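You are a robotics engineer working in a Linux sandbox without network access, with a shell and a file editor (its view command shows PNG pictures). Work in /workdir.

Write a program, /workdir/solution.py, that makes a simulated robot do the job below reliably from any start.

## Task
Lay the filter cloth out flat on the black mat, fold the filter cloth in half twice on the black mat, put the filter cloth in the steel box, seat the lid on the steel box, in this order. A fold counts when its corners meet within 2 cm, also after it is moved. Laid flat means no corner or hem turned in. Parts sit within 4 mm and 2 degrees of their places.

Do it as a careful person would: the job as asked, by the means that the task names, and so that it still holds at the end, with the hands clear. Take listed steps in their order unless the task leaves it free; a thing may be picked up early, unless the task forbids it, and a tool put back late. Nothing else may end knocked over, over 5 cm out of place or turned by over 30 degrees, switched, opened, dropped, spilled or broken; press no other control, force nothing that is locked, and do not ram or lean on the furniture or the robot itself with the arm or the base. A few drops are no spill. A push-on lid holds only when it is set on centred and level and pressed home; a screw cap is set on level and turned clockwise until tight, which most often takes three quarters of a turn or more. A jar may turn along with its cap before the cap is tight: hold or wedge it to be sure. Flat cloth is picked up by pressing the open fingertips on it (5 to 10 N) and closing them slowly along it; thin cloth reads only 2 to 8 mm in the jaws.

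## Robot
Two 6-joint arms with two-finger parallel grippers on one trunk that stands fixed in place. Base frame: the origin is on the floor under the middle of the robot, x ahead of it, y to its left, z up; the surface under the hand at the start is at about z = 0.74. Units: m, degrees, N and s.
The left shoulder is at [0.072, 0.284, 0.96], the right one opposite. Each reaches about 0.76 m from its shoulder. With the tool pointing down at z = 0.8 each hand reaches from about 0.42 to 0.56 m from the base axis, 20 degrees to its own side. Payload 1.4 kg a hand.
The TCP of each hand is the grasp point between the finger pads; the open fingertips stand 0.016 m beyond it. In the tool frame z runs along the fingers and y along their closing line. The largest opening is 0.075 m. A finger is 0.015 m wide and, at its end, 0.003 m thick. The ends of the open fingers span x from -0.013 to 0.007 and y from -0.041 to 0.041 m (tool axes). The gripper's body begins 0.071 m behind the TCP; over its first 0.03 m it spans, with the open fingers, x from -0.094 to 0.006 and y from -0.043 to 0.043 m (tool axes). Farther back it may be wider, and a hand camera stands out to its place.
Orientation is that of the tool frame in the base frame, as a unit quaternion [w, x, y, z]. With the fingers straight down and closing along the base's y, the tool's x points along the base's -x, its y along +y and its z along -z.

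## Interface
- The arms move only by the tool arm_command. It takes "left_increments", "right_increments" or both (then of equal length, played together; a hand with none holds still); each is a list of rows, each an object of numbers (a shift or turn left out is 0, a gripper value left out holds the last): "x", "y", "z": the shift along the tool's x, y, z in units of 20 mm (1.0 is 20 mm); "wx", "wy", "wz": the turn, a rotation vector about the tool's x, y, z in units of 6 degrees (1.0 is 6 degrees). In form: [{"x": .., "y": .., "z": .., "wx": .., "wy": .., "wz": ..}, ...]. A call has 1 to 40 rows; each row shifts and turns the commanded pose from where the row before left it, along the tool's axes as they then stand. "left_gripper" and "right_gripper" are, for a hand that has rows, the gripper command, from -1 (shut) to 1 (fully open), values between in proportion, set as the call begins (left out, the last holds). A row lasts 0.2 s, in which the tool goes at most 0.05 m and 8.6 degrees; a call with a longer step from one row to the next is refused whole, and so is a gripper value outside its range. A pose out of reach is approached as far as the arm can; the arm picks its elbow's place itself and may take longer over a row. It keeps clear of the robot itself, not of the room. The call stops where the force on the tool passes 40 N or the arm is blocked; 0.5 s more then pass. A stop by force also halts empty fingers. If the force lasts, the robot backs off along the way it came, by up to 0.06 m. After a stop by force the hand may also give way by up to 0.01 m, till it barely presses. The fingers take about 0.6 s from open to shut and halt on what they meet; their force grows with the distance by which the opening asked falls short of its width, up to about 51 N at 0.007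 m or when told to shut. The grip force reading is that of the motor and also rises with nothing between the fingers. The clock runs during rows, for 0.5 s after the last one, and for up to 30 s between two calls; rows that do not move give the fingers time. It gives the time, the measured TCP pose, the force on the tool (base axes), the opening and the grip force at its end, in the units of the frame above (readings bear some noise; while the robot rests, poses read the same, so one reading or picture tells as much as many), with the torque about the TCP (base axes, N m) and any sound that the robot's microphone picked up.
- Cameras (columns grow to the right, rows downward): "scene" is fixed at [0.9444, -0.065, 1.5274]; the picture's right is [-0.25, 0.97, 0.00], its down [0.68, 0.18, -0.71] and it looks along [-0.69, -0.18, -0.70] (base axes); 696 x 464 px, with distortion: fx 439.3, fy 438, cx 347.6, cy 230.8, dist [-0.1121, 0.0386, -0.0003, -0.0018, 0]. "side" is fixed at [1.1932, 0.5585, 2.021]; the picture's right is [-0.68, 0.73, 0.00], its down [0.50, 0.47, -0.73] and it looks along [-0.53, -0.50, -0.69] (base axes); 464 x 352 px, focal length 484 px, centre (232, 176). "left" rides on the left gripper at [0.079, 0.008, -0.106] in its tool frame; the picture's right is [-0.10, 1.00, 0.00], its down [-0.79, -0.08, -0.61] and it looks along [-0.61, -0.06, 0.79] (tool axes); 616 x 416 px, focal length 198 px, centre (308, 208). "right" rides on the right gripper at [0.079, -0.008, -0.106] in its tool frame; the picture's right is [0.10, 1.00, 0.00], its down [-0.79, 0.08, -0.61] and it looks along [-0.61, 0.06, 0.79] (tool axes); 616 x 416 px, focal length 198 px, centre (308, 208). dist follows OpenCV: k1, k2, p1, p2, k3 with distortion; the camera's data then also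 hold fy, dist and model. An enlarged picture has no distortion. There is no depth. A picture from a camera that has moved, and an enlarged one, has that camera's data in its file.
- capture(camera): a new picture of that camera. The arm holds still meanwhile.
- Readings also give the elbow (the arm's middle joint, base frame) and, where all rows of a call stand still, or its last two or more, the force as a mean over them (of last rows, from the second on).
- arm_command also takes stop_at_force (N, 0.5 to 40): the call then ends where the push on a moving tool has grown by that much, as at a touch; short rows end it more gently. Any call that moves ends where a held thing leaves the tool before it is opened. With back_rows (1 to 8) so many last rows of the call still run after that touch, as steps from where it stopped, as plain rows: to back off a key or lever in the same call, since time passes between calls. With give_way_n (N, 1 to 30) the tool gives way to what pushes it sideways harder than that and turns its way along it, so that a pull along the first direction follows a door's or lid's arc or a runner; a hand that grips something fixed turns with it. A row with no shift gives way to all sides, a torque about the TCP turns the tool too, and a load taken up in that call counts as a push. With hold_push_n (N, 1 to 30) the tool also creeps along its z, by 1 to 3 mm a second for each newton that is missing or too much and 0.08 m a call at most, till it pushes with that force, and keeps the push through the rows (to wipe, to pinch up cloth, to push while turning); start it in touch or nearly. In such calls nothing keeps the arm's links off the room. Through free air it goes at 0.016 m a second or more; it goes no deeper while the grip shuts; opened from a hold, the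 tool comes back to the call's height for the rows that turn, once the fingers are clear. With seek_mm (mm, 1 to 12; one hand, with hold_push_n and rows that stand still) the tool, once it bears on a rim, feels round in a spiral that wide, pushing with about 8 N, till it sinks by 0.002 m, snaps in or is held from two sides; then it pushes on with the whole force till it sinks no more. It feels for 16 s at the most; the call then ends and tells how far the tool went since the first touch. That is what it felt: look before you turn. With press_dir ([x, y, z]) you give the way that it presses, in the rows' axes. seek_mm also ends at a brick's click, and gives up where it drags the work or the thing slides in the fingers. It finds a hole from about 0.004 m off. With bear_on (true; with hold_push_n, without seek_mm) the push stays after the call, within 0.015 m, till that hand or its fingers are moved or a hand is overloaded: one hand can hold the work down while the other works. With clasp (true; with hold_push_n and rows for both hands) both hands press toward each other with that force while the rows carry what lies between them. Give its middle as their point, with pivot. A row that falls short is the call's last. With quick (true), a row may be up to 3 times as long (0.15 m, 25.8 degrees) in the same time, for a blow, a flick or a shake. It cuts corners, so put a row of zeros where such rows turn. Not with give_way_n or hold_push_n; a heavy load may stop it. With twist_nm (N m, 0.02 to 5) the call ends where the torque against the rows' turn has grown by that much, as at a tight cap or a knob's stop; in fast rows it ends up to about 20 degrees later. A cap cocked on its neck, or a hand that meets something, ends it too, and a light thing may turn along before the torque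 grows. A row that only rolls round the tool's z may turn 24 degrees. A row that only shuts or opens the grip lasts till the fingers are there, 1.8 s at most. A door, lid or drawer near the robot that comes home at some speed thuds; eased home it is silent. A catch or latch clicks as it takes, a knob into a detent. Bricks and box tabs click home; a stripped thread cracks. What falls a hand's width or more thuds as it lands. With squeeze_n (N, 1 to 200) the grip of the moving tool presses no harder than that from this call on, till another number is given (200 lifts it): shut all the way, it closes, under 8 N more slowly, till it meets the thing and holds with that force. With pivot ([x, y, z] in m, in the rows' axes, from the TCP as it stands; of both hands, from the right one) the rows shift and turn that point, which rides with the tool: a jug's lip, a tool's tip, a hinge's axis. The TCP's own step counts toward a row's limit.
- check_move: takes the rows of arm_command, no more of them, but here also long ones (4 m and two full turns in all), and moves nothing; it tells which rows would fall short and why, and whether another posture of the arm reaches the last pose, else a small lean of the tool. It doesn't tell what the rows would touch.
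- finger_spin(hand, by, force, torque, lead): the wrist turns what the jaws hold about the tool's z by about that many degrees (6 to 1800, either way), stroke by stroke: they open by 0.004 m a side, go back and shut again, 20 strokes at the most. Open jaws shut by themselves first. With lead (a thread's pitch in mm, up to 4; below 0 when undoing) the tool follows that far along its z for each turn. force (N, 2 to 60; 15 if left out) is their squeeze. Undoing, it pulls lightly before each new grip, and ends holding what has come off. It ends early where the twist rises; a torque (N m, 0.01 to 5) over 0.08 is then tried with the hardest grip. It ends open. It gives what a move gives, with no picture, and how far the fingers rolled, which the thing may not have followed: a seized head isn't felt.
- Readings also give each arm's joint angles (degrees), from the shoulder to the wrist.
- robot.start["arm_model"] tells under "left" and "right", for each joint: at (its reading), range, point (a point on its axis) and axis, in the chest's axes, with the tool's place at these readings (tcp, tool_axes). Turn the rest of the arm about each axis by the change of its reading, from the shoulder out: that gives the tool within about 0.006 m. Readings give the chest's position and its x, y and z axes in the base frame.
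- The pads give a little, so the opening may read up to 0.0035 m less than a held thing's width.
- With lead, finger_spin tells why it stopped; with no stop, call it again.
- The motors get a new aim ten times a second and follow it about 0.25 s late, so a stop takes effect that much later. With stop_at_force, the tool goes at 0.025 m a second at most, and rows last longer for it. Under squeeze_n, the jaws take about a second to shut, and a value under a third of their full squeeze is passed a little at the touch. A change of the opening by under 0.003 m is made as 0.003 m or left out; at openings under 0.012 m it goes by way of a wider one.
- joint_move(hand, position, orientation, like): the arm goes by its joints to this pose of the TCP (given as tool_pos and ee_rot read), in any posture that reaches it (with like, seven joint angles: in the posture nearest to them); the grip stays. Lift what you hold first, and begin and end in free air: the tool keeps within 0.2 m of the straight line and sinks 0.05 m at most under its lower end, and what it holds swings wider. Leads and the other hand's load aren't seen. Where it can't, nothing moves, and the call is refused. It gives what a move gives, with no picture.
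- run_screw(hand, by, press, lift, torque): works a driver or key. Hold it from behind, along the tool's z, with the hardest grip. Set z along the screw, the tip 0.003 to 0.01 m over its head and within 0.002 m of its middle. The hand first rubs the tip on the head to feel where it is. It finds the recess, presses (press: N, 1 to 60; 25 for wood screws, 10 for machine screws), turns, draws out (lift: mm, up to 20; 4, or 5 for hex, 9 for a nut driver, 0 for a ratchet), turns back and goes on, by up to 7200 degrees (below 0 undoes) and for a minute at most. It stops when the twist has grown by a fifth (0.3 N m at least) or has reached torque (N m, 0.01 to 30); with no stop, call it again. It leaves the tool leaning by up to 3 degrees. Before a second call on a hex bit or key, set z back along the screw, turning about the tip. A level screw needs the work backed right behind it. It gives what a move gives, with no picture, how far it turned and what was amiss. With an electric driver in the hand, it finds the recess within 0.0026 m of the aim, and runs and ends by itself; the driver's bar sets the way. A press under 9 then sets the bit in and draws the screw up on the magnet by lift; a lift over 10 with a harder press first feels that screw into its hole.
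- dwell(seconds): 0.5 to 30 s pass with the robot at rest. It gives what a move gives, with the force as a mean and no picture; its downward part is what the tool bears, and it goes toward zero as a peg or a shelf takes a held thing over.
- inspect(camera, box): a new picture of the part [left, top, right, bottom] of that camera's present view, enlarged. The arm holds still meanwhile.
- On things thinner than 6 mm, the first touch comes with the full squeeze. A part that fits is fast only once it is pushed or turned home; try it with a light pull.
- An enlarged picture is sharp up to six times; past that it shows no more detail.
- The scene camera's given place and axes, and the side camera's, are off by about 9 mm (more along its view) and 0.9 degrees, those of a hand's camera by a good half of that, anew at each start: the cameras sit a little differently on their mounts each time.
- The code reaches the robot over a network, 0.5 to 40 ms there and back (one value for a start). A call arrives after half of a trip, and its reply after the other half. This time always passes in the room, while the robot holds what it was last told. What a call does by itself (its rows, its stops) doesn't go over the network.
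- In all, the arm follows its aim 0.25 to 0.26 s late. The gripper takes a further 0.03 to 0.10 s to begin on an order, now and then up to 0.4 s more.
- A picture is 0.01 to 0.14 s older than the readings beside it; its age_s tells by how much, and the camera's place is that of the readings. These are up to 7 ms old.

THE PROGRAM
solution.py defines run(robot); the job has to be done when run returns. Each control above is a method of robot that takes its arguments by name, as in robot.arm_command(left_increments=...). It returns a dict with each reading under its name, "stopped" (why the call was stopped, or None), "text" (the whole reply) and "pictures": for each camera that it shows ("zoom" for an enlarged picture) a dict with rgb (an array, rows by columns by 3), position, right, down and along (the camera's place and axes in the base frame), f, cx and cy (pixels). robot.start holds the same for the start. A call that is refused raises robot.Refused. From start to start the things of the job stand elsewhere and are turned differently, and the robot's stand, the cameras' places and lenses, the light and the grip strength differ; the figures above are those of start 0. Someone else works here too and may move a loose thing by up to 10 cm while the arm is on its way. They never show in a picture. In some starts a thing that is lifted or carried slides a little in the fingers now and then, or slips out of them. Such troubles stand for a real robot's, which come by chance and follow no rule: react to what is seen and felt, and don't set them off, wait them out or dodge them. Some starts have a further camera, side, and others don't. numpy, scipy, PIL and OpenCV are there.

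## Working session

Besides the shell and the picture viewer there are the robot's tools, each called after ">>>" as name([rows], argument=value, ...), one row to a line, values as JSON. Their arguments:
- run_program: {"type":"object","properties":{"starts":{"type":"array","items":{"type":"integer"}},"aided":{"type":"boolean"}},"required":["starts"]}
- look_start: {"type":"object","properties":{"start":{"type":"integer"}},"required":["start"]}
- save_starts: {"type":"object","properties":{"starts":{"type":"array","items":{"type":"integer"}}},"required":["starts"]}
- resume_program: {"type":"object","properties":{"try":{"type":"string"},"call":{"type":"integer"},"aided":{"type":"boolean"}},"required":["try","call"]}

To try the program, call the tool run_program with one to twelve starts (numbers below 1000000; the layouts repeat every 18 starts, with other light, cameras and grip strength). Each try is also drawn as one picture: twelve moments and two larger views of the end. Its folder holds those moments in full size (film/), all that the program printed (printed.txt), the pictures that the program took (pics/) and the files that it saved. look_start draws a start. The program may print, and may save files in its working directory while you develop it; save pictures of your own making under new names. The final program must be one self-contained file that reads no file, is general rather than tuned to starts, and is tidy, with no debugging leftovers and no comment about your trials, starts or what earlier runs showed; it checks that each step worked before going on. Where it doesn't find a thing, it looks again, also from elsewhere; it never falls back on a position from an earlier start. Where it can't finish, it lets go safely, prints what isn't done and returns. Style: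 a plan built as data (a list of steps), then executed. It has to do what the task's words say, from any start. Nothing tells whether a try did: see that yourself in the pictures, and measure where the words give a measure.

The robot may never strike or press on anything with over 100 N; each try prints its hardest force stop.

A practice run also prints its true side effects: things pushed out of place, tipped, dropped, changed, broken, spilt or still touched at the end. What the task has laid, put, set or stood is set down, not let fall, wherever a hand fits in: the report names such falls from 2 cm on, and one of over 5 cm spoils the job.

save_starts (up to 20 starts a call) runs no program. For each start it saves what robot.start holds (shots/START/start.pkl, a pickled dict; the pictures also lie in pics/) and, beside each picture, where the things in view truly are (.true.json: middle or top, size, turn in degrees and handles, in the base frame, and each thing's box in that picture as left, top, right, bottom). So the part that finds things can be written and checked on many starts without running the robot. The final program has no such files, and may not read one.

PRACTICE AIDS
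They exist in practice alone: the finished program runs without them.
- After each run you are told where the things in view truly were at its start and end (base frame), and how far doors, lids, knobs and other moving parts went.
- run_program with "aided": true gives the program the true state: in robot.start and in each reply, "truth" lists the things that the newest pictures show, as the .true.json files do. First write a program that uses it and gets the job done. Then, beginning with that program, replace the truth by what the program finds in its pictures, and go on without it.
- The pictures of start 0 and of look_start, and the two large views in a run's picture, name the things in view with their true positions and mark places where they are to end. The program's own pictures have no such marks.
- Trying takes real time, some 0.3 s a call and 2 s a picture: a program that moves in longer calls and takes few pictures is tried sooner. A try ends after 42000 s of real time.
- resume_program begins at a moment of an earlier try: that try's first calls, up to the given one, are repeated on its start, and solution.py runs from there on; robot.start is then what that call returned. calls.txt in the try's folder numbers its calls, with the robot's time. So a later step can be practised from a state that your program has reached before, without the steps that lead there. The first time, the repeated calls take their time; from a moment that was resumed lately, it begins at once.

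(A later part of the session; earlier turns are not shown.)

```bash
cd /workdir && cat src/h_cloth_steps.py
```

```text
# ---------------------------------------------------------------- spreading

LAYING = ((0.3, 0.295, 85, -35), (0.2, 0.19, 70, -5), (0.11, 0.09, 45, 20), (0.05, 0.035, 20, 40), (0, 0.014, 0, 50))
STRAIGHTENING = ((0.008, 0.035, 20), (0.045, 0.075, 40), (0.09, 0.085, 40), (0.048, 0.072, 40), (0.016, 0.036, 40),
                 (0.007, 0.022, 40))
MOST_MENDS = 2
SHOVELLING = ((0.03, 0.04, -30), (0.03, 0.004, -30), (-0.03, 0.004, -30), (-0.04, 0.03, -30))


class Site:
    """Where the cloth is to lie: its middle, and the way that leads from its near hem to its far one."""

    def __init__(self, middle, ahead):
        self.middle, self.ahead, self.left = np.array(middle), direction(ahead), left_of(direction(ahead))

    def xy(self, ahead, left=0.0):
        return self.middle + ahead * self.ahead + left * self.left


def choose_site(rig):
    between = (rig.left.foot + rig.right.foot)[:2] / 2
    near, rightmost = (between[0] + 0.245, 0.012) if between[0] > -0.45 else (-0.205, 0.025)
    return Site((near + CLOTH_SIDE / 2, np.clip(between[1], rightmost, 0.03)), 0.0)


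class Hold:
    """A corner in the jaws, and how the hand must turn to lay the cloth ahead of it on the site."""

    def __init__(self, scoop, toward, site):
        self.scoop, self.hand, self.hem = scoop, scoop.hand, scoop.hem(toward)
        self.yaw = heading(toward) - self.hem + wrap(heading(-side_of(self.hand) * site.left) - heading(toward))
        self.flips = direction(heading(scoop.bisector) + self.yaw) @ site.ahead < 0

    def joints(self, tip, share, steep, bend, guess):
        """For the cloth turned so far to the site, falling away ahead so steeply and bent so at the fingertips."""
        over, bend = (np.pi - steep, -bend) if self.flips else (steep, bend)
        yaw = share * self.yaw
        return self.hand.reach(tip, self.scoop.carrying(self.hem, yaw, over, bend), guess,
                               np.r_[direction(self.hem + yaw), 0])

    def strain(self, site):
        """How far the wrist would fall short of keeping the hem untwisted."""
        lying = self.scoop.facing + self.yaw - self.flips * side_of(self.hand) * np.pi / 2
        hanging = lying + side_of(self.hand) * np.pi / 4
        rolls = [facing - self.hand.outward(site.xy(ahead, side_of(self.hand) * 0.14))
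                 for facing, ahead in ((hanging, 0.2), (lying, -0.15))]
        return sum((max(abs(roll) - rad(112), 0) / rad(60)) ** 2 for roll in rolls)


def best_pair(job, corners, limit):
    """The cheapest scoops of two corners, by the left hand and the right, that keep the arms apart."""
    def cost(hold):
        return hold.scoop.cost + min(hold.strain(job.site), 2.5) + 2 * (nearly_open and not hold.flips)

    nearly_open = job.cloth.area > 0.7 * CLOTH_SIDE ** 2
    choices = [[(cost(Hold(s, other.xy - corner.xy, job.site)), s) for s in scoop_options(hand, corner)]
               for hand, corner, other in zip(job.rig.hands, corners, corners[::-1])]
    pairs = sorted(((a + b, s, t) for a, s in choices[0] for b, t in choices[1]), key=lambda pair: pair[0])
    return next(((cost, [s, t]) for cost, s, t in pairs if cost < limit and gap_between(s.balls, t.balls) > 0.03),
                (np.inf, None))


def shunning(corner, shunned):
    return sum(cost for xy, cost in shunned if norm(corner.xy - xy) < 0.03)


def choose_hem(job):
    """Scoops for the two pointed places of the outline that most likely span a whole hem."""
    def corner_cost(corner):
        return min(corner.doubt, 12) / 4 + min(corner.blunt / 0.012, 1) + shunning(corner, job.shunned)

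    outline = job.cloth
    pairs = [(corner_cost(a) + corner_cost(b) + abs(norm(a.xy - b.xy) - CLOTH_SIDE + 0.01) / 0.04
              + min(outline.bulge(a.xy, b.xy) / 0.03, 2), a, b)
             for a, b in permutations(outline.corners, 2)
             if norm(a.xy - b.xy) > 0.18 and unit(a.xy - b.xy) @ job.site.left > -0.35]
    best = (np.inf, None)
    for cost, *corners in sorted(pairs, key=lambda pair: pair[0]):
        extra, scoops = best_pair(job, corners, 2 * (best[0] - cost)) if cost < best[0] else (0, None)
        if scoops:
            best = (cost + extra / 2, scoops)
    note('hem cost', float(best[0]))
    return best[1]


def choose_corner(rig, outline, shunned):
    """A scoop, by the left hand if it can, of the place of the outline that is most likely a corner."""
    options = [(min(corner.doubt, 30) / 3 + scoop.cost + 4 * (hand is rig.right) + 2 * shunning(corner, shunned), scoop)
               for corner in outline.corners for hand in rig.hands for scoop in scoop_options(hand, corner)[:1]]
    return [min(options, key=lambda option: option[0])[1]] if options else None


def trail_out(rig, site, hand):
    """Hang the cloth by one corner and trail it over the mat, which brings its other corners out."""
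    side = side_of(hand)
    start, end = site.xy(0.14, 0.02 - 0.17 * side), site.xy(-0.11, 0.03 + 0.16 * side)
    facing = hand.outward(site.middle)
    rise = [upright(hand, at((hand.tip[:2] + start) / 2, 0.28)), upright(hand, at(start, 0.46), facing)]
    fall = [upright(hand, at(start + share * (end - start), height), facing)
            for share, height in ((0.14, 0.39), (0.8, 0.09), (1, 0.012))]
    if rig.line({hand: rise}, speed=0.25) and rig.line({hand: fall}, speed=0.18):
        let_go(rig, [hand], 0.03)


def hang_and_lay(rig, site, scoops):
    """Lift the cloth by two places, draw it taut, and lay it out toward the robot; how the hands hold it."""
    left, right = rig.hands
    holds = [Hold(s, t.xy - s.xy, site) for s, t in (scoops, scoops[::-1])]
    middle, across = (left.tip + right.tip)[:2] / 2, (left.tip - right.tip)[:2]
    swing, span = wrap(heading(site.left) - heading(across)), norm(across)
    front = max(0.01 - CLOTH_SIDE / 2, 0.033 - MAT_HALF[0] - site.middle @ site.ahead)
    top = site.xy(front + 0.34)

    def lead(stops, **options):
        routes = {hand: [hand.q] for hand in rig.hands}
        for xy, width, height, share, steep, bend in stops:
            way = direction(heading(across) + share * swing)
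            for hold in holds:
                tip = at(xy + side_of(hold.hand) * width / 2 * way, height)
                routes[hold.hand].append(hold.joints(tip, share, steep(hold), bend(hold), routes[hold.hand][-1]))
        if not rig.line({hand: route[1:] for hand, route in routes.items()}, **options):
            raise Failed('a corner was lost on the way')

    def rising(share):
        return (lambda hold: np.pi / 2 * (2 - share if hold.flips else share),
                lambda hold: (1 - share) * np.pi / 2 * (-1 if hold.flips else 1) - share * rad(45))

    def fixed(steep, bend):
        return lambda hold: rad(steep), lambda hold: rad(bend)

    lead([(middle + share ** 2 * (top - middle), max(0.96 * span, share * 0.2), 0.02 + 0.32 * share ** 0.7, share,
           *rising(share ** 0.6)) for share in (0.1, 0.25, 0.5, 0.75, 1)], speed=0.22)
    for _ in range(8):
        span = norm(left.tip - right.tip)
        lead([(top, span + 0.03, 0.34, 1, *rising(1))], speed=0.05)
        if norm(left.tip - right.tip) < span + 0.018:
            break
    span = norm(left.tip - right.tip)
    note('taut', float(span), 'flips', [h.flips for h in holds], [round(np.degrees(h.yaw)) for h in holds])
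    aside = np.array([max(-0.13 - site.xy(front)[0], 0.02), 0.035]) * (span > CLOTH_SIDE + 0.035)
    lead([(site.xy(front + ahead) + aside * (1 - ahead / 0.3), span + 0.008, height, 1, *fixed(steep, bend))
          for ahead, height, steep, bend in LAYING], speed=0.16)
    stage('laid', scoops)
    return holds


def flaw(outline, site):
    """How far the outline is from the whole square lying on the mat; under 1, no hem is turned in."""
    if outline.area < 0.8 * CLOTH_SIDE ** 2:
        return np.inf
    quad = outline.quad(site.ahead)
    sides = [(a.xy, b.xy, 0.028 + 1.3 * max(a.blunt, b.blunt)) for a, b in zip(quad, quad[1:] + quad[:1])]
    note('quad', 'sides', np.array([norm(a - b) for a, b, _ in sides]), 'bulge', np.array([outline.bulge(*side) for side in sides]), 'blunt', np.array([c.blunt for c in quad]), 'angle', [round(np.degrees(c.angle)) for c in quad])
    return max([(1 - outline.area / CLOTH_SIDE ** 2) / 0.04]
               + [max(c.blunt / 0.042, (np.abs(c.xy) - MAT_HALF).max() / 0.02) for c in quad]
               + [max((CLOTH_SIDE - norm(a - b)) / 0.016, outline.bulge(a, b, skip) / 0.012) for a, b, skip in sides])


def missing_tip(job, corner):
    """How much of the corner's tip is missing, judged by how wide it ends in enlarged pictures."""
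    rig, spot, missing = job.rig, [at(corner.xy + 0.025 * corner.inward)], []
    for view in [rig.zoom(view, spot, 0.065) for view in job.views if view.camera in HANDS] + rig.fixed_views(spot, 0.065):
        points = cloth_outline([view]).points - corner.xy
        points = points[norm(points, axis=1) < 0.035]
        if len(points) > 30:
            depth, aside = points @ corner.inward, points @ left_of(corner.inward)
            missing.append(np.mean([np.ptp(aside[depth < depth.min() + cut]) / 2 - cut for cut in (0.002, 0.004, 0.006)]))
    stage_tip(job, corner, missing)
    return np.median(missing) if missing and corner.blunt < 0.016 else corner.blunt


def mends(job, corner):
    return sum(norm(corner.xy - xy) < 0.06 for xy in job.mended)


def turned_tips(job):
    """The corners of the open cloth whose tips stand up or are turned in, the near ones first."""
    if job.tips is None:
        quad = job.cloth.quad(job.site.ahead)
        missing = [missing_tip(job, corner) for corner in quad]
        short = [max(part, corner.blunt - 0.005) for corner, part in zip(quad, missing)]
        slack = 0.0007 * job.tries[flatten_tips]
        job.tips = [quad[k] for k in (0, 3, 1, 2)
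                    if missing[k] > 0.0072 + slack or k in (0, 3) and not mends(job, quad[k]) and short[k] > 0.0052 + slack]
    return job.tips


def lies_open(job):
    return flaw(job.cloth, job.site) < min(0.8 + 0.05 * job.tries[spread_cloth], 1.3)


def lies_flat(job):
    return lies_open(job) and not turned_tips(job)


def lay_by(job, scoops):
    """Take the cloth by these two places and lay it out; whether it could be taken."""
    rig, site = job.rig, job.site
    if not take(rig, scoops, 0.035):
        return False
    doubled = [hold for hold in hang_and_lay(rig, site, scoops) if hold.hand.width > DOUBLED]
    job.mended, job.shovelled = MOST_MENDS * [hold.hand.tip[:2] for hold in doubled if not hold.flips], False
    job.shunned = [(hand.tip[:2], 1.0) for hand in rig.hands]
    let_go(rig, rig.hands)
    return True


def spread_cloth(job):
    """One round of spreading: lay the cloth out by a hem or, where none shows, trail it out by a corner."""
    rig, site, outline = job.rig, job.site, job.cloth
    if not len(outline.points):
        raise Failed('the cloth is not in view')
    heap = outline.area < 0.035 and np.ptp(outline.points, axis=0).max() < 0.27 or outline.middle[1] > 0.2
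    stuck = job.lays >= 3 and outline.area < 0.9 * CLOTH_SIDE ** 2
    scoops = not heap and not stuck and choose_hem(job) or choose_corner(rig, outline, job.shunned)
    if not scoops or job.misses >= 3:
        hand, job.shunned, job.lays, job.misses = pinch_anywhere(rig, outline), [], 0, 0
        return hand and trail_out(rig, site, hand)
    if len(scoops) == 2 and lay_by(job, scoops):
        job.lays, job.misses = job.lays + 1, 0
    elif len(scoops) == 1 and take(rig, scoops, 0.035):
        trail_out(rig, site, scoops[0].hand)
        job.shunned, job.lays, job.misses = [], 0, 0
    else:
        job.shunned, job.misses = job.shunned + [(scoop.xy, 3.0) for scoop in scoops], job.misses + 1


def straighten_tip(job, corner):
    """Scoop up a tip that is turned up and in, let the cloth's weight bend it back, and lay it down again."""
    rig = job.rig
    options = [scoop for hand in rig.hands for scoop in scoop_options(hand, corner, kind=TipScoop)]
    scoop = min(options, key=lambda scoop: scoop.cost, default=None)
    job.mended.append(corner.xy)
    if not scoop or not take(rig, [scoop], 0.025):
        raise Failed('the tip cannot be taken')
    doubled = scoop.hand.width > DOUBLED
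    rig.line({scoop.hand: scoop.lifting(STRAIGHTENING)}, speed=0.12)
    stage('mended', [scoop])
    let_go(rig, [scoop.hand])
    if doubled and not job.shovelled:
        job.shovelled = True
        stage_snap('before shovel', scoop.hand)
        rig.line({scoop.hand: scoop.lifting(SHOVELLING)}, speed=0.07, openings={scoop.hand: 0.0})


def turn_over(job):
    """Lay the open cloth out anew by its far corners."""
    scoops = best_pair(job, job.cloth.quad(job.site.ahead)[1:3], np.inf)[1] or choose_hem(job)
    if not scoops or not lay_by(job, scoops):
        raise Failed('the cloth cannot be turned over')


def flatten_tips(job):
    """Straighten a near tip; one that is far or tucked under is got at by turning the cloth over."""
    for corner in turned_tips(job):
        near = (corner.xy - job.cloth.middle) @ job.site.ahead < 0
        if near and mends(job, corner) < MOST_MENDS:
            return straighten_tip(job, corner)
    return turn_over(job)


# ---------------------------------------------------------------- folding

End = namedtuple('End', 'xy inward')
HANG_HEIGHT = 0.178
SAGGING = np.array([1, 1.06])
TRAILING = ((0.255, 0.164, -5, 45), (0.23, 0.148, -5, 42), (0.175, 0.135, -5, 40), (0.12, 0.113, -5, 40),
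            (0.072, 0.08, -5, 45), (0.025, 0.03, 0, 48), (0, 0.012, 0, 50))


def line_ends(job, along):
    """The two ends of the printed line that halves the cloth and runs about that way, the one behind first."""
    along, middle = job.cloth.squared(along), cv2.minAreaRect(np.float32(job.cloth.points))[0]
    half = np.ptp(job.cloth.points @ along) / 2
    places = [printed_line(job.views, middle - half * way, way, (0.02, 0.06), LAYER, 0.025) for way in (along, -along)]
    if any(xy is None for xy in places):
        raise Failed('the line to fold on does not show')
    along = unit(places[1] - places[0])
    return [End(job.cloth.crossing(xy, along), way) for xy, way in zip(places, (along, -along))]


def line_pinch(hand, end, ahead, tilt):
    """A pinch of this end of the line, the fingers pointing ahead by this tilt at least; or None."""
    options = scoop_options(hand, end, 1, (tilt,), (0,), LinePinch)
    return next((pinch for pinch in options if direction(pinch.facing) @ ahead > 0), None)


def lead_line(rig, grips, way, stops, speed):
    """Lead the pinches through stops that give each its place, its height and how far it points against the way."""
    routes = {grip.hand: [grip.hand.q] for grip in grips}
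    for stop in stops:
        for grip, (xy, height, trailing) in zip(grips, stop):
            axes = tipped(way, rad(trailing)) @ about_z(wrap(heading(way) - heading(grip.inward), np.pi)) @ grip.axes
            routes[grip.hand].append(grip.hand.reach(at(xy, height), axes, routes[grip.hand][-1], np.r_[left_of(way), 0]))
    went = rig.line({hand: route[1:] for hand, route in routes.items()}, speed)
    if not went and len(stops) > 1 or min(hand.width for hand in routes) < HOLDING:
        raise Failed('the cloth was lost on the way')


def folding_place(job):
    """Where the middle of the cloth is to lie once folded: ahead between the arms, and clear of the box."""
    site, between = job.site, (job.rig.left.foot + job.rig.right.foot)[:2] / 2
    clear = np.clip(0.333 - (between - job.box.middle) @ site.left, 0, 0.05)
    return site.xy(-0.003, (between - site.middle) @ site.left + clear)


def line_grips(job):
    """The side that the cloth is best laid down toward, and the near and the far pinch for that."""
    rig, ahead, place = job.rig, job.site.ahead, folding_place(job)
    near_end, far_end = line_ends(job, ahead)
    plans = []
    for hand in rig.hands:
        grips = [line_pinch(rig.other(hand), near_end, ahead, 6), line_pinch(hand, far_end, ahead, 36)]
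        cost = norm(far_end.xy - hand.foot[:2]) + 2 * norm(place - hand.foot[:2]) - 10 * limp_side(job, side_of(hand))
        plans += [(cost, side_of(hand), grips)] if all(grips) else []
    if not plans:
        raise Failed('the line is out of reach')
    return min(plans, key=lambda plan: plan[0])[1:]


def limp_side(job, side):
    """Whether the near corner on this side lies on the limp diagonal, whose tips are the easier to get under."""
    return side * sum(twill(view, job.cloth, job.site.ahead) for view in job.views if view.camera not in HANDS) <= 0


def lies_ready(job):
    """Whether the cloth lies flat, and so that the first fold can bring a limp corner lowest."""
    if not lies_flat(job):
        return False
    with suppress(Failed):
        return job.tries[turn_over] >= 2 or limp_side(job, line_grips(job)[0])
    return True


def draw_even(rig, hand, place):
    """Draw the top layer toward the fold here, as it comes to lie too far out where the fingers stood upright."""
    for stroke in scoop_options(hand, place, 2, (0,), (0,), Stroke)[:1]:
        rig.travel({hand: stroke.pose(0.04)})
        stage_stroke(stroke)
        touch_down(rig, [stroke])
        stroke.draw(rig, 0.007)


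def fold_once(job):
    """Lift the cloth by its middle line, so that both halves hang from it, and lay them down on one side."""
    rig, ahead, (side, (near, far)) = job.rig, job.site.ahead, line_grips(job)
    grips, way, job.hem_side, job.setbacks = [near, far], side * job.site.left, -side, 0
    note('  limp', limp_side(job, 1), stage_limpness(job) > 0, 'hem', job.hem_side, 'plans', 1)
    if not take(rig, [far], 0.015):
        raise Failed('the line cannot be taken')
    lead_line(rig, [far], way, [[(far.pinch, 0.02, 40)]], 0.1)
    if not take(rig, [near], 0.015):
        raise Failed('the line cannot be taken')
    start = np.array([near.pinch, far.pinch])
    end = folding_place(job) + CLOTH_SIDE / 4 * way
    halves = np.outer([-0.5, 0.5], ahead)
    top = end - TRAILING[0][0] * way + norm(start[1] - start[0]) * halves
    lead_line(rig, grips, way, [zip(start + share * (top - start), rise * HANG_HEIGHT * SAGGING, (-12, 42))
                                for share, rise in ((0.05, 0.4), (0.25, 0.8), (0.5, 1), (0.9, 1))], 0.16)
    lead_line(rig, grips, way, [zip(top + 0.02 * halves, TRAILING[0][1] * SAGGING, TRAILING[0][2:])], 0.05)
    span = (far.hand.tip - near.hand.tip)[:2] @ ahead + 0.004
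    note('  span', np.array([norm(start[1] - start[0]), span]))
    stage('hanging', grips, 0.17)
    lead_line(rig, grips, way, [zip(end - back * way + span * halves, height * SAGGING, trailing)
                                for back, height, *trailing in TRAILING[1:]], 0.12)
    stage('laid', grips, 0.17)
    spot = near.hand.tip[:2] + 0.02 * ahead - 0.045 * way
    let_go(rig, rig.hands)
    draw_even(rig, near.hand, End(spot, way))


FOLD_INSETS = {True: np.array([0.0145, 0.02]), False: np.array([0.0195, 0.0175])}
FOLD_ARC = ((0.045, 0.075), (0.12, 0.21), (0.3, 0.35), (0.5, 0.39), (0.68, 0.33), (0.83, 0.2), (0.95, 0.06), (1, 0))


def fold_route(scoop, other, end, arc=FOLD_ARC):
    """Joint angles that carry a scooped corner over to this place, and how badly the arm manages that."""
    hand, hem = scoop.hand, scoop.hem(other.xy - scoop.xy)
    along = direction(hem)
    start = scoop.pinch - 0.004 * scoop.inward
    route, strain = [scoop.q], 0.0
    for share, rise in arc:
        tip = at(start + share * (end - start), 0.015 + rise * norm(end - start))
        over = np.pi - 2 * np.arctan2(rise, share)
        relief = turn([0, scoop.tilt * (0.35 * np.sin(over) + 0.3 * over / np.pi), 0])
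        axes = scoop.carrying(hem, 0, over, np.pi / 2 - over * 135 / 180) @ relief
        route.append(hand.reach(tip, axes, route[-1], np.r_[along, 0]))
        place, actual = hand.pose(route[-1])
        strain = max(strain, norm(place - tip) / 0.002 + norm((axes.T - actual.T) @ np.r_[along, 0]) / 0.3)
    return route[1:], strain + norm(turn_vector(axes.T @ actual)) / rad(30)


def plan_fold(rig, corners, goals):
    """The cost and the scoops, by the left hand and the right, that best carry the corners onto the goals."""
    choices = []
    for hand, corner, other, goal in zip(rig.hands, corners, corners[::-1], goals):
        choices.append([])
        for scoop in scoop_options(hand, corner, 2, (0, 24), (0,)) or scoop_options(hand, corner, 2):
            route, strain = fold_route(scoop, other, goal, FOLD_ARC[1::2])
            stops = np.array([scoop.pose(HOVER), scoop.q] + route)
            between = interp1d(range(len(stops)), stops, axis=0)(np.linspace(0, len(stops) - 1, 2 * len(stops) - 1))
            choices[-1].append((scoop.cost + strain, scoop, [hand.balls(q) for q in between]))
    plans = [(a + b + max(0.03 - min(map(gap_between, left_balls, right_balls)), 0) / 0.005, [s, t])
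             for a, s, left_balls in choices[0] for b, t, right_balls in choices[1]]
    return min(plans, key=lambda plan: plan[0], default=(np.inf, None))


def folded_corners(job):
    """The corners of the folded cloth, near-left, far-left, far-right and near-right, with the ways into them."""
    ahead = job.cloth.squared(job.site.ahead)
    return [End(corner.xy, -unit(a * ahead + b * left_of(ahead)))
            for corner, (a, b) in zip(job.cloth.quad(ahead), QUADRANTS)]


def fold_again(job):
    """Scoop up the two far corners and carry them over onto the near ones."""
    rig, ahead = job.rig, job.cloth.squared(job.site.ahead)
    near_left, far_left, far_right, near_right = folded_corners(job)
    goals = [corner.xy + FOLD_INSETS[side == job.hem_side] @ [ahead, -side * left_of(ahead)]
             for corner, side in ((near_left, 1), (near_right, -1))]
    cost, scoops = plan_fold(rig, (far_left, far_right), goals)
    note('fold plan', float(cost), *goals)
    if not scoops:
        raise Failed('the corners are out of reach')
    loose = scoops[job.hem_side < 0]
    loose.thinnest = DOUBLED
    if not take(rig, scoops, 0.02):
        raise Failed('the corners cannot be taken')
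    routes = {s.hand: fold_route(s, t, goal)[0] for s, t, goal in zip(scoops, scoops[::-1], goals)}
    lifted = rig.line({hand: route[:2] for hand, route in routes.items()}, speed=0.12)
    if not lifted or left_behind(rig, loose, 0.13):
        lay_back(rig, scoops)
        raise Spoilt('a layer was left behind')
    if not rig.line({hand: route[2:] for hand, route in routes.items()}, speed=0.12):
        raise Spoilt('a corner was lost on the way')
    rig.settle(rig.hands)
    stage_fold('end', scoops)
    let_go(rig, rig.hands)


def has_shape(outline, short, long):
    """Whether the outline fills a rectangle with these sides; a flap that is off makes it wider or leaves it gaps."""
    if not len(outline.points):
        return False
    sides = sorted(cv2.minAreaRect(np.float32(outline.points))[1])
    note('shape', np.array(sides), 'fill', outline.area / (short * long))
    return sides[0] < short + 0.012 and sides[1] < 1.04 * long + 0.009 and outline.area > 0.84 * short * long


def on_mat(outline):
    return (np.abs(outline.middle) < MAT_HALF).all()


def folded_once(job):
    return job.setbacks < 3 and has_shape(job.cloth, CLOTH_SIDE / 2, CLOTH_SIDE) and on_mat(job.cloth)


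def folded_twice(job):
    return job.setbacks < 3 and has_shape(job.cloth, CLOTH_SIDE / 2, CLOTH_SIDE / 2) and on_mat(job.cloth)
```

```bash
cd /workdir && cat src/y_job.py src/z_run.py dev/x24.py dev/x32.py dev/tr.py
```

```text
# ---------------------------------------------------------------- the job

TIME_LIMIT = 1800
HEAP_FOCUS, MAT_FOCUS, STEEL_FOCUS = np.array([-0.06, 0.2]), np.array([-0.02, 0.04]), np.array([0.05, -0.3])
VANTAGES = np.array([[0.0, -0.12], [0.05, -0.3], [0.2, -0.2], [-0.1, -0.35]])


class Job:
    """The robot, and the things as they were last seen."""

    def __init__(self, rig):
        self.rig, self.site, self.tries = rig, choose_site(rig), Counter()
        self.cloth = self.tips = self.box = self.lid = self.carried = None
        self.views, self.shunned, self.mended = [], [], []
        self.lays = self.misses = self.setbacks = self.hem_side = 0
        self.shovelled = False

    def track(self, views):
        """Follow the lid and the box in these views, search for them where they have moved, and keep clear of them."""
        lid, box = self.lid, self.box
        self.lid = lid = lid and lid.half and fit_lid(views, lid) or find_lid(views, box) or lid
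        if lid and lid.height < BOX_RIM:
            self.box = box = box and fit_box(hide(views, lid), box) or find_box(views, lid) or box
        if lid and box:
            self.rig.obstacles.update(box=Square(box.middle, box.yaw, BOX_HALF + 0.0015, BOX_RIM),
                                      lid=Square(lid.middle, lid.yaw, LID_HALF, lid.height),
                                      knob=Square(lid.middle, 0.0, KNOB_RADIUS, lid.height + KNOB_TOP))
            stage_things(self)

    def look(self, focus):
        """Stand back, and see the things with all cameras, closely round the focus."""
        rig = self.rig
        rig.travel({hand: watch_pose(hand, focus) for hand in rig.hands})
        hands = [view for view in map(rig.look, HANDS) if view.registered]
        steel = rig.fixed_views([at(STEEL_FOCUS)], 0.28)
        self.views = hands + (steel if focus is STEEL_FOCUS else rig.fixed_views([at(focus)], 0.25))
        self.cloth, self.tips = cloth_outline(self.views), None
        stage(f'area {self.cloth.area:.4f}')
        self.track(steel + hands)


def steel_found(job):
    return job.box is not None and job.lid is not None


def find_steel(job):
    """Look closely for the box and the lid, each time from elsewhere."""
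    rig, place = job.rig, VANTAGES[job.tries[find_steel] % len(VANTAGES)]
    rig.travel({hand: watch_pose(hand, place) for hand in rig.hands})
    job.track(rig.close_views(rig.hands, [at(STEEL_FOCUS)], 0.28))


Step = namedtuple('Step', 'name act check focus tries needs_last')
PLAN = (
    Step('find the box and the lid', find_steel, steel_found, HEAP_FOCUS, 5, False),
    Step('make room for the cloth', park_lid, lid_aside, HEAP_FOCUS, 6, False),
    Step('spread the cloth out', spread_cloth, lies_open, MAT_FOCUS, 40, False),
    Step('lay its corners flat', flatten_tips, lies_flat, MAT_FOCUS, 24, True),
    Step('turn the cloth the right way', turn_over, lies_ready, MAT_FOCUS, 2, True),
    Step('fold the cloth in half', fold_once, folded_once, MAT_FOCUS, 10, True),
    Step('fold the cloth in half again', fold_again, folded_twice, MAT_FOCUS, 12, True),
    Step('put the cloth in the box', box_cloth, boxed, STEEL_FOCUS, 10, True),
    Step('seat the lid on the box', seat_lid, seated, STEEL_FOCUS, 8, False),
)


def free_hands(job):
    """Set down whatever the hands still hold."""
    rig, carried, job.carried = job.rig, job.carried, None
    for _ in range(3):
        if carried and carried.hand.opening == 0 and carried.held():
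            with suppress(Failed):
                carried.set_down(rig, parking_place(job))
    if carried and carried.hand.opening == 0:
        leave_knob(rig)
    put_down(rig)


def execute(job, plan):
    """Try each step until its check holds, going back where earlier work has come undone; the steps left."""
    done = 0
    while done < len(plan):
        step = plan[done]
        if step.check(job):
            done += 1
        elif step.needs_last and not plan[done - 1].check(job):
            done -= 1
        elif job.tries[step.act] >= step.tries or job.rig.time > TIME_LIMIT:
            break
        else:
            job.tries[step.act] += 1
            note('####', step.name, job.tries[step.act])
            focus = step.focus
            try:
                step.act(job)
            except (Failed, job.rig.robot.Refused) as trouble:
                print(f'{step.name}: {trouble}')
                job.setbacks += 3 if isinstance(trouble, Spoilt) else 1
                focus = MAT_FOCUS if step.needs_last else focus
            free_hands(job)
            job.look(focus)
    return plan[done:]


def run(robot):
    left = PLAN
    try:
        rig = Rig(robot, start_survey(robot))
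        learn_arms(rig)
        left = execute(Job(rig), PLAN)
    except (Failed, robot.Refused) as trouble:
        print(trouble)
    print('Not done: ' + '; '.join(step.name for step in left) if left else 'Done.')
def stage_left(s,off):
    n=SPY[0].n; C=corners_now(); t=s.hand.tip-[0,0,MAT_Z]; k=np.argsort(norm(C-t,axis=1))[:s.layers]
    missed=bool((C[k][:,2]<.025).any()); note('   LEFT',f'pic{n} share {off:.2f} missed {missed} tool',(C[k]-t)@s.hand.pose()[1],'z',C[k][:,2])
def stage_tip(job,corner,missing):
    n=SPY[0].n; C=corners_now(); k=norm(C[:,:2]-corner.xy,axis=1).argmin(); d=(C[k,:2]-corner.xy)@corner.inward
    note('   TIP',n-3,4,corner.xy,corner.inward,'own',int(k),f'in {d*1e3:.1f} z {C[k,2]*1e3:.1f} blunt {corner.blunt*1e3:.1f}',np.array(missing))
    LAST['C']=C
LAST={}
def stage_limpness(job):
    C=LAST['C']; return .001 if (-C[:,0]+C[:,1]).argmax()%2 else -.001
def stage_drag():
    d=(.008,.014)[int(SPY[0].t*1000)%2]; note('   DRAG',d); return d
def stage_snap(tag,hand):
    snap(SPY[0].rig,tag.replace(' ','_'),hand.tip*[1,1,0]+[0,0,MAT_Z],.2)
def stage_stroke(s):
    SPY[0].rig.glance(s.hand); C=corners_now(); note('  snap prestroke',f'pic{SPY[0].n}',C,'at',s.xy,f'tilt {np.degrees(s.tilt):.0f}')
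def experiment(spy,rig,resumed):
    global TIME_LIMIT
    TIME_LIMIT=850; learn_arms(rig)
    note('LEFT UNDONE',[s.name for s in execute(Job(rig),PLAN)])
def stage_left(s,off):
    n=SPY[0].n; C=corners_now(); t=s.hand.tip-[0,0,MAT_Z]; k=np.argsort(norm(C-t,axis=1))[:s.layers]
    missed=bool((C[k][:,2]<.025).any()) and s.layers<4; note('   LEFT',f'pic{n} share {off:.2f} missed {missed} tool',(C[k]-t)@s.hand.pose()[1],'z',C[k][:,2])
def stage_tip(job,corner,missing):
    n=SPY[0].n; C=corners_now(); k=norm(C[:,:2]-corner.xy,axis=1).argmin(); d=(C[k,:2]-corner.xy)@corner.inward
    note('   TIP',n-3,4,corner.xy,corner.inward,'own',int(k),f'in {d*1e3:.1f} z {C[k,2]*1e3:.1f} blunt {corner.blunt*1e3:.1f}',np.array(missing))
    LAST['C']=C
LAST={}
def stage_limpness(job):
    C=LAST['C']; return .001 if (-C[:,0]+C[:,1]).argmax()%2 else -.001
def stage_drag():
    d=(.008,.014)[int(SPY[0].t*1000)%2]; note('   DRAG',d); return d
def stage_snap(tag,hand):
    snap(SPY[0].rig,tag.replace(' ','_'),hand.tip*[1,1,0]+[0,0,MAT_Z],.2)
def stage_stroke(s):
    SPY[0].rig.glance(s.hand); C=corners_now(); note('  snap prestroke',f'pic{SPY[0].n}',C,'at',s.xy,f'tilt {np.degrees(s.tilt):.0f}')
def stage_packet(s): pass
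plain_boxed=boxed; FORCED=[False]
def trial_boxed(job):
    ok=plain_boxed(job)
    if ok:
        has_shape(job.cloth,CLOTH_SIDE/2,CLOTH_SIDE/2)
        if not FORCED[0]:
            job.rig.zoom(job.views[1],[at(job.box.middle)],.11); job.rig.fixed_views([at(job.box.middle)],.11)
            FORCED[0]=job.rig.time if job.rig.time<360 else -1
        if job.rig.time==FORCED[0]: note('FORCED REDO'); return False
    return ok
def experiment(spy,rig,resumed):
    global TIME_LIMIT
    TIME_LIMIT=700; learn_arms(rig)
    note('LEFT UNDONE',[s.name for s in execute(Job(rig),[s._replace(check=trial_boxed) if s.check is plain_boxed else s for s in PLAN])])
# tr.py template run call "dict(...)" : show the last result, build the next trial
import sys,subprocess,glob,os
sys.path.insert(0,'/workdir/dev'); from order import order_of
last=max(glob.glob('/workdir/runs/*/notes.txt'),key=os.path.getmtime)
if 'VARIANT' in open(last).read():
    print(last.split('/')[-2]); print(''.join(l[:230].rstrip('\n')+'\n' for l in open(last) if any(k in l for k in('VARIANT','RESULT','press ','swept','LEFT','Error','line ','!!','XX'))))
if len(sys.argv)>1:
    t,run,n,V=sys.argv[1:5]
    open('/workdir/dev/xt.py','w').write(open(f'/workdir/dev/{t}.py').read()+f'\nSTATES={{{n}:{order_of(run,int(n))}}}\nV={V}\n')
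    subprocess.run(['python3','/workdir/dev/build.py','/workdir/dev/xt.py',run,n],check=True)
```

```bash
cd /workdir && cat dev/x28.py && echo ------- && cat dev/x33.py && ls runs | grep -E '^04[4-9]|^051' && cat runs/045*/notes.txt | cut -c1-220
```

```text
def stage_fold(tag,scoops): pass
def stage_scoop(tag,scoops):
    if tag in('down','shut'): SPY[0].rig.glance(scoops[0].hand)
def spread_now(tag,u):
    P=corners_now()[ORDER]; Q=P-P.mean(0); u=np.r_[u,0]; v=np.cross(UP,u)
    note('RESULT',tag,'out',Q@u,'lat',Q@v,'z',P[:,2],f'D {max(norm(a-b) for a in P for b in P)*1e3:.0f} xy {max(norm((a-b)[:2]) for a in P for b in P)*1e3:.0f}','at',P.mean(0)-SPY[0].rig.right.tip+[0,0,MAT_Z])
class Straddle(Pinch):
    aims,press=2,4.
    def place(self):
        super().place(); self.lead,self.opening=0.,OPEN
    def amiss(self,rig): return norm(self.miss())>.005
def box_cloth(job):
    rig, box, hand = job.rig, job.box, job.rig.right
    corner = job.cloth.quad(job.site.ahead)[2 if job.hem_side > 0 else 1]
    Straddle.inset=V['inset']
    scoop = scoop_options(hand, corner, 4, (0,), (0,), Straddle)[0]
    if not take(rig, [scoop], 0.02): raise Failed('the folded cloth cannot be taken')
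    lean=V.get('lean',0)
    rig.line({hand: scoop.lifting(((0.01,.06,lean/2),(.03,.19,lean)))}, speed=0.12)
    rig.fixed_views([hand.tip+np.r_[.08*scoop.bisector,-.03]],.16); spread_now('high',scoop.bisector)
    yaw = wrap(box.yaw + np.pi / 4 - heading(scoop.bisector), np.pi / 2)
    way = direction(heading(scoop.bisector) + yaw); route=[hand.q]
    for height,share in ((.19,1),(.1,1),(.05,.5),(.008,0)):
        route.append(hand.reach(at(box.middle - V['end'] * way, height), tipped(way, -rad(lean*share)) @ about_z(yaw) @ scoop.axes, route[-1], np.r_[left_of(way), 0]))
    rig.line({hand: route[1:3]}, speed=0.14)
    rig.fixed_views([at(box.middle,.05)],.16); spread_now('low',way)
    rig.line({hand: route[3:]}, speed=0.1)
    let_go(rig, [hand], 0.03)
    rig.glance(hand); spread_now('BOX',way); rig.fixed_views([at(job.box.middle)],.12)
def experiment(spy,rig,resumed):
    global ORDER
    hem,ORDER=STATES[spy.n]
    job=resumed_job(spy,rig); job.hem_side=hem
    note('VARIANT',V); spread_now('F2',unit(np.array([-1.,hem])))
    try: box_cloth(job)
    except Failed as e: return note('RESULT',e)
-------
def stage_fold(tag,scoops): pass
def stage_scoop(tag,scoops):
    if tag in('down','shut'): SPY[0].inspect(camera='right',box=[218,120,398,242])
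def spread_now(tag,u):
    P=corners_now()[ORDER]; Q=P-P.mean(0); u=np.r_[u,0]; v=np.cross(UP,u)
    note('RESULT',tag,'out',Q@u,'lat',Q@v,'z',P[:,2],f'D {max(norm(a-b) for a in P for b in P)*1e3:.0f} xy {max(norm((a-b)[:2]) for a in P for b in P)*1e3:.0f}','at',P.mean(0)-SPY[0].rig.right.tip+[0,0,MAT_Z])
class Straddle(Pinch):
    aims=2
    def place(self):
        super().place(); self.lead=0.
    def amiss(self,rig): return norm(self.miss())>.005
def box_cloth(job):
    rig, box, hand = job.rig, job.box, job.rig.right
    ahead=job.cloth.squared(job.site.ahead); u=unit(np.array([-1.,job.hem_side]))
    inward=-ahead if V.get('edge','spine')=='spine' else job.hem_side*left_of(ahead)
    middle=np.array(cv2.minAreaRect(np.float32(job.cloth.points))[0])
    edge=End(job.cloth.crossing(middle-.08*inward,inward),inward)
    way=direction(heading(-job.site.left)+wrap(box.yaw-heading(-job.site.left),np.pi/2))
    yaw=wrap(heading(-way)-heading(inward))
    for k in ('press','margin'):
        if k in V: setattr(EdgeScoop,k,V[k])
    scoop=next(s for s in scoop_options(hand,edge,4,(0,),(0,),EdgeScoop) if direction(s.facing+yaw)@ahead>0)
    if not take(rig, [scoop], 0.02): raise Failed('the folded cloth cannot be taken')
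    rig.line({hand: scoop.lifting(BOX_LIFTING)}, speed=0.1); rig.glance(hand); spread_now('lifted',u)
    route = scoop.lifting(V.get('hang',((.07,.12,25),(.08,.16,20))))
    for back, height, lean in V.get('path',((.24,.155,15),(.17,.14,20),(.11,.09,25),(.05,.04,20),(0,.02,10))):
        route.append(hand.reach(at(box.middle + (V.get('end',0.05) - back) * way, height),
                                tipped(way, rad(lean)) @ about_z(yaw) @ grip_axes(scoop.facing), route[-1], np.r_[left_of(way), 0]))
    u=(about_z(yaw)@np.r_[u,0])[:2]
    for part in (slice(0, 3), slice(3, 5), slice(5, None)):
        if not rig.line({hand: route[part]}, speed=0.12) or hand.width < HOLDING:
            note('RESULT lost',hand.width)
        if part.stop: rig.fixed_views([hand.tip-[0,0,.07]],.16); spread_now(f'part{part.stop} w{hand.width*1e4:.0f}',u)
    let_go(rig, [hand], 0.022)
    rig.travel({hand:watch_pose(hand,STEEL_FOCUS)})
    rig.glance(hand); spread_now('BOX',u); rig.fixed_views([at(job.box.middle)],.12)
ORDER=None
def experiment(spy,rig,resumed):
    global ORDER
    hem,ORDER=STATES[spy.n]
    job=resumed_job(spy,rig); job.hem_side=hem
    note('VARIANT',V); spread_now('F2',unit(np.array([-1.,hem])))
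    SCOOP_OPENINGS[4],SCOOP_STEPS[4],SCOOP_LEADS[4]=V['op'],V['st'],V['ld']
    try: box_cloth(job)
    except Failed as e: return note('RESULT',e)
044_start139
045_start139
046_start139
047_start139
048_start139
049_start139
051_start139
[311 0s] VARIANT {'inset': 0.02, 'lean': 0, 'end': 0.085}
[311 0s] RESULT F2 out [2, 8, -8, -2] lat [1, 4, -1, -4] z [1, 6, 8, 11] D 17 xy 17 at [35, 91, -322]
[316 355s]  miss [7, -1]
[319 359s]  miss [0, 2]
[319 359s] press r [-29. 114.] in -48 face 42 tilt 12 z-1 off -0,2 F12 step 0.0 |
[322 367s]   swept w27 lag -3 z-0.7
[327 371s] RESULT high out [-3, 2, 0, 2] lat [0, 1, -1, -1] z [1, 1, 22, 18] D 21 xy 6 at [-32, -32, -174]
[330 376s] RESULT low out [-18, -10, 11, 17] lat [24, -14, -5, -4] z [16, 21, 43, 3] D 49 xy 44 at [-4, 49, -78]
[334 381s] RESULT BOX out [-3, 4, -16, 15] lat [-4, -10, 9, 5] z [27, 28, 3, 3] D 38 xy 31 at [-5, 45, -60]
```

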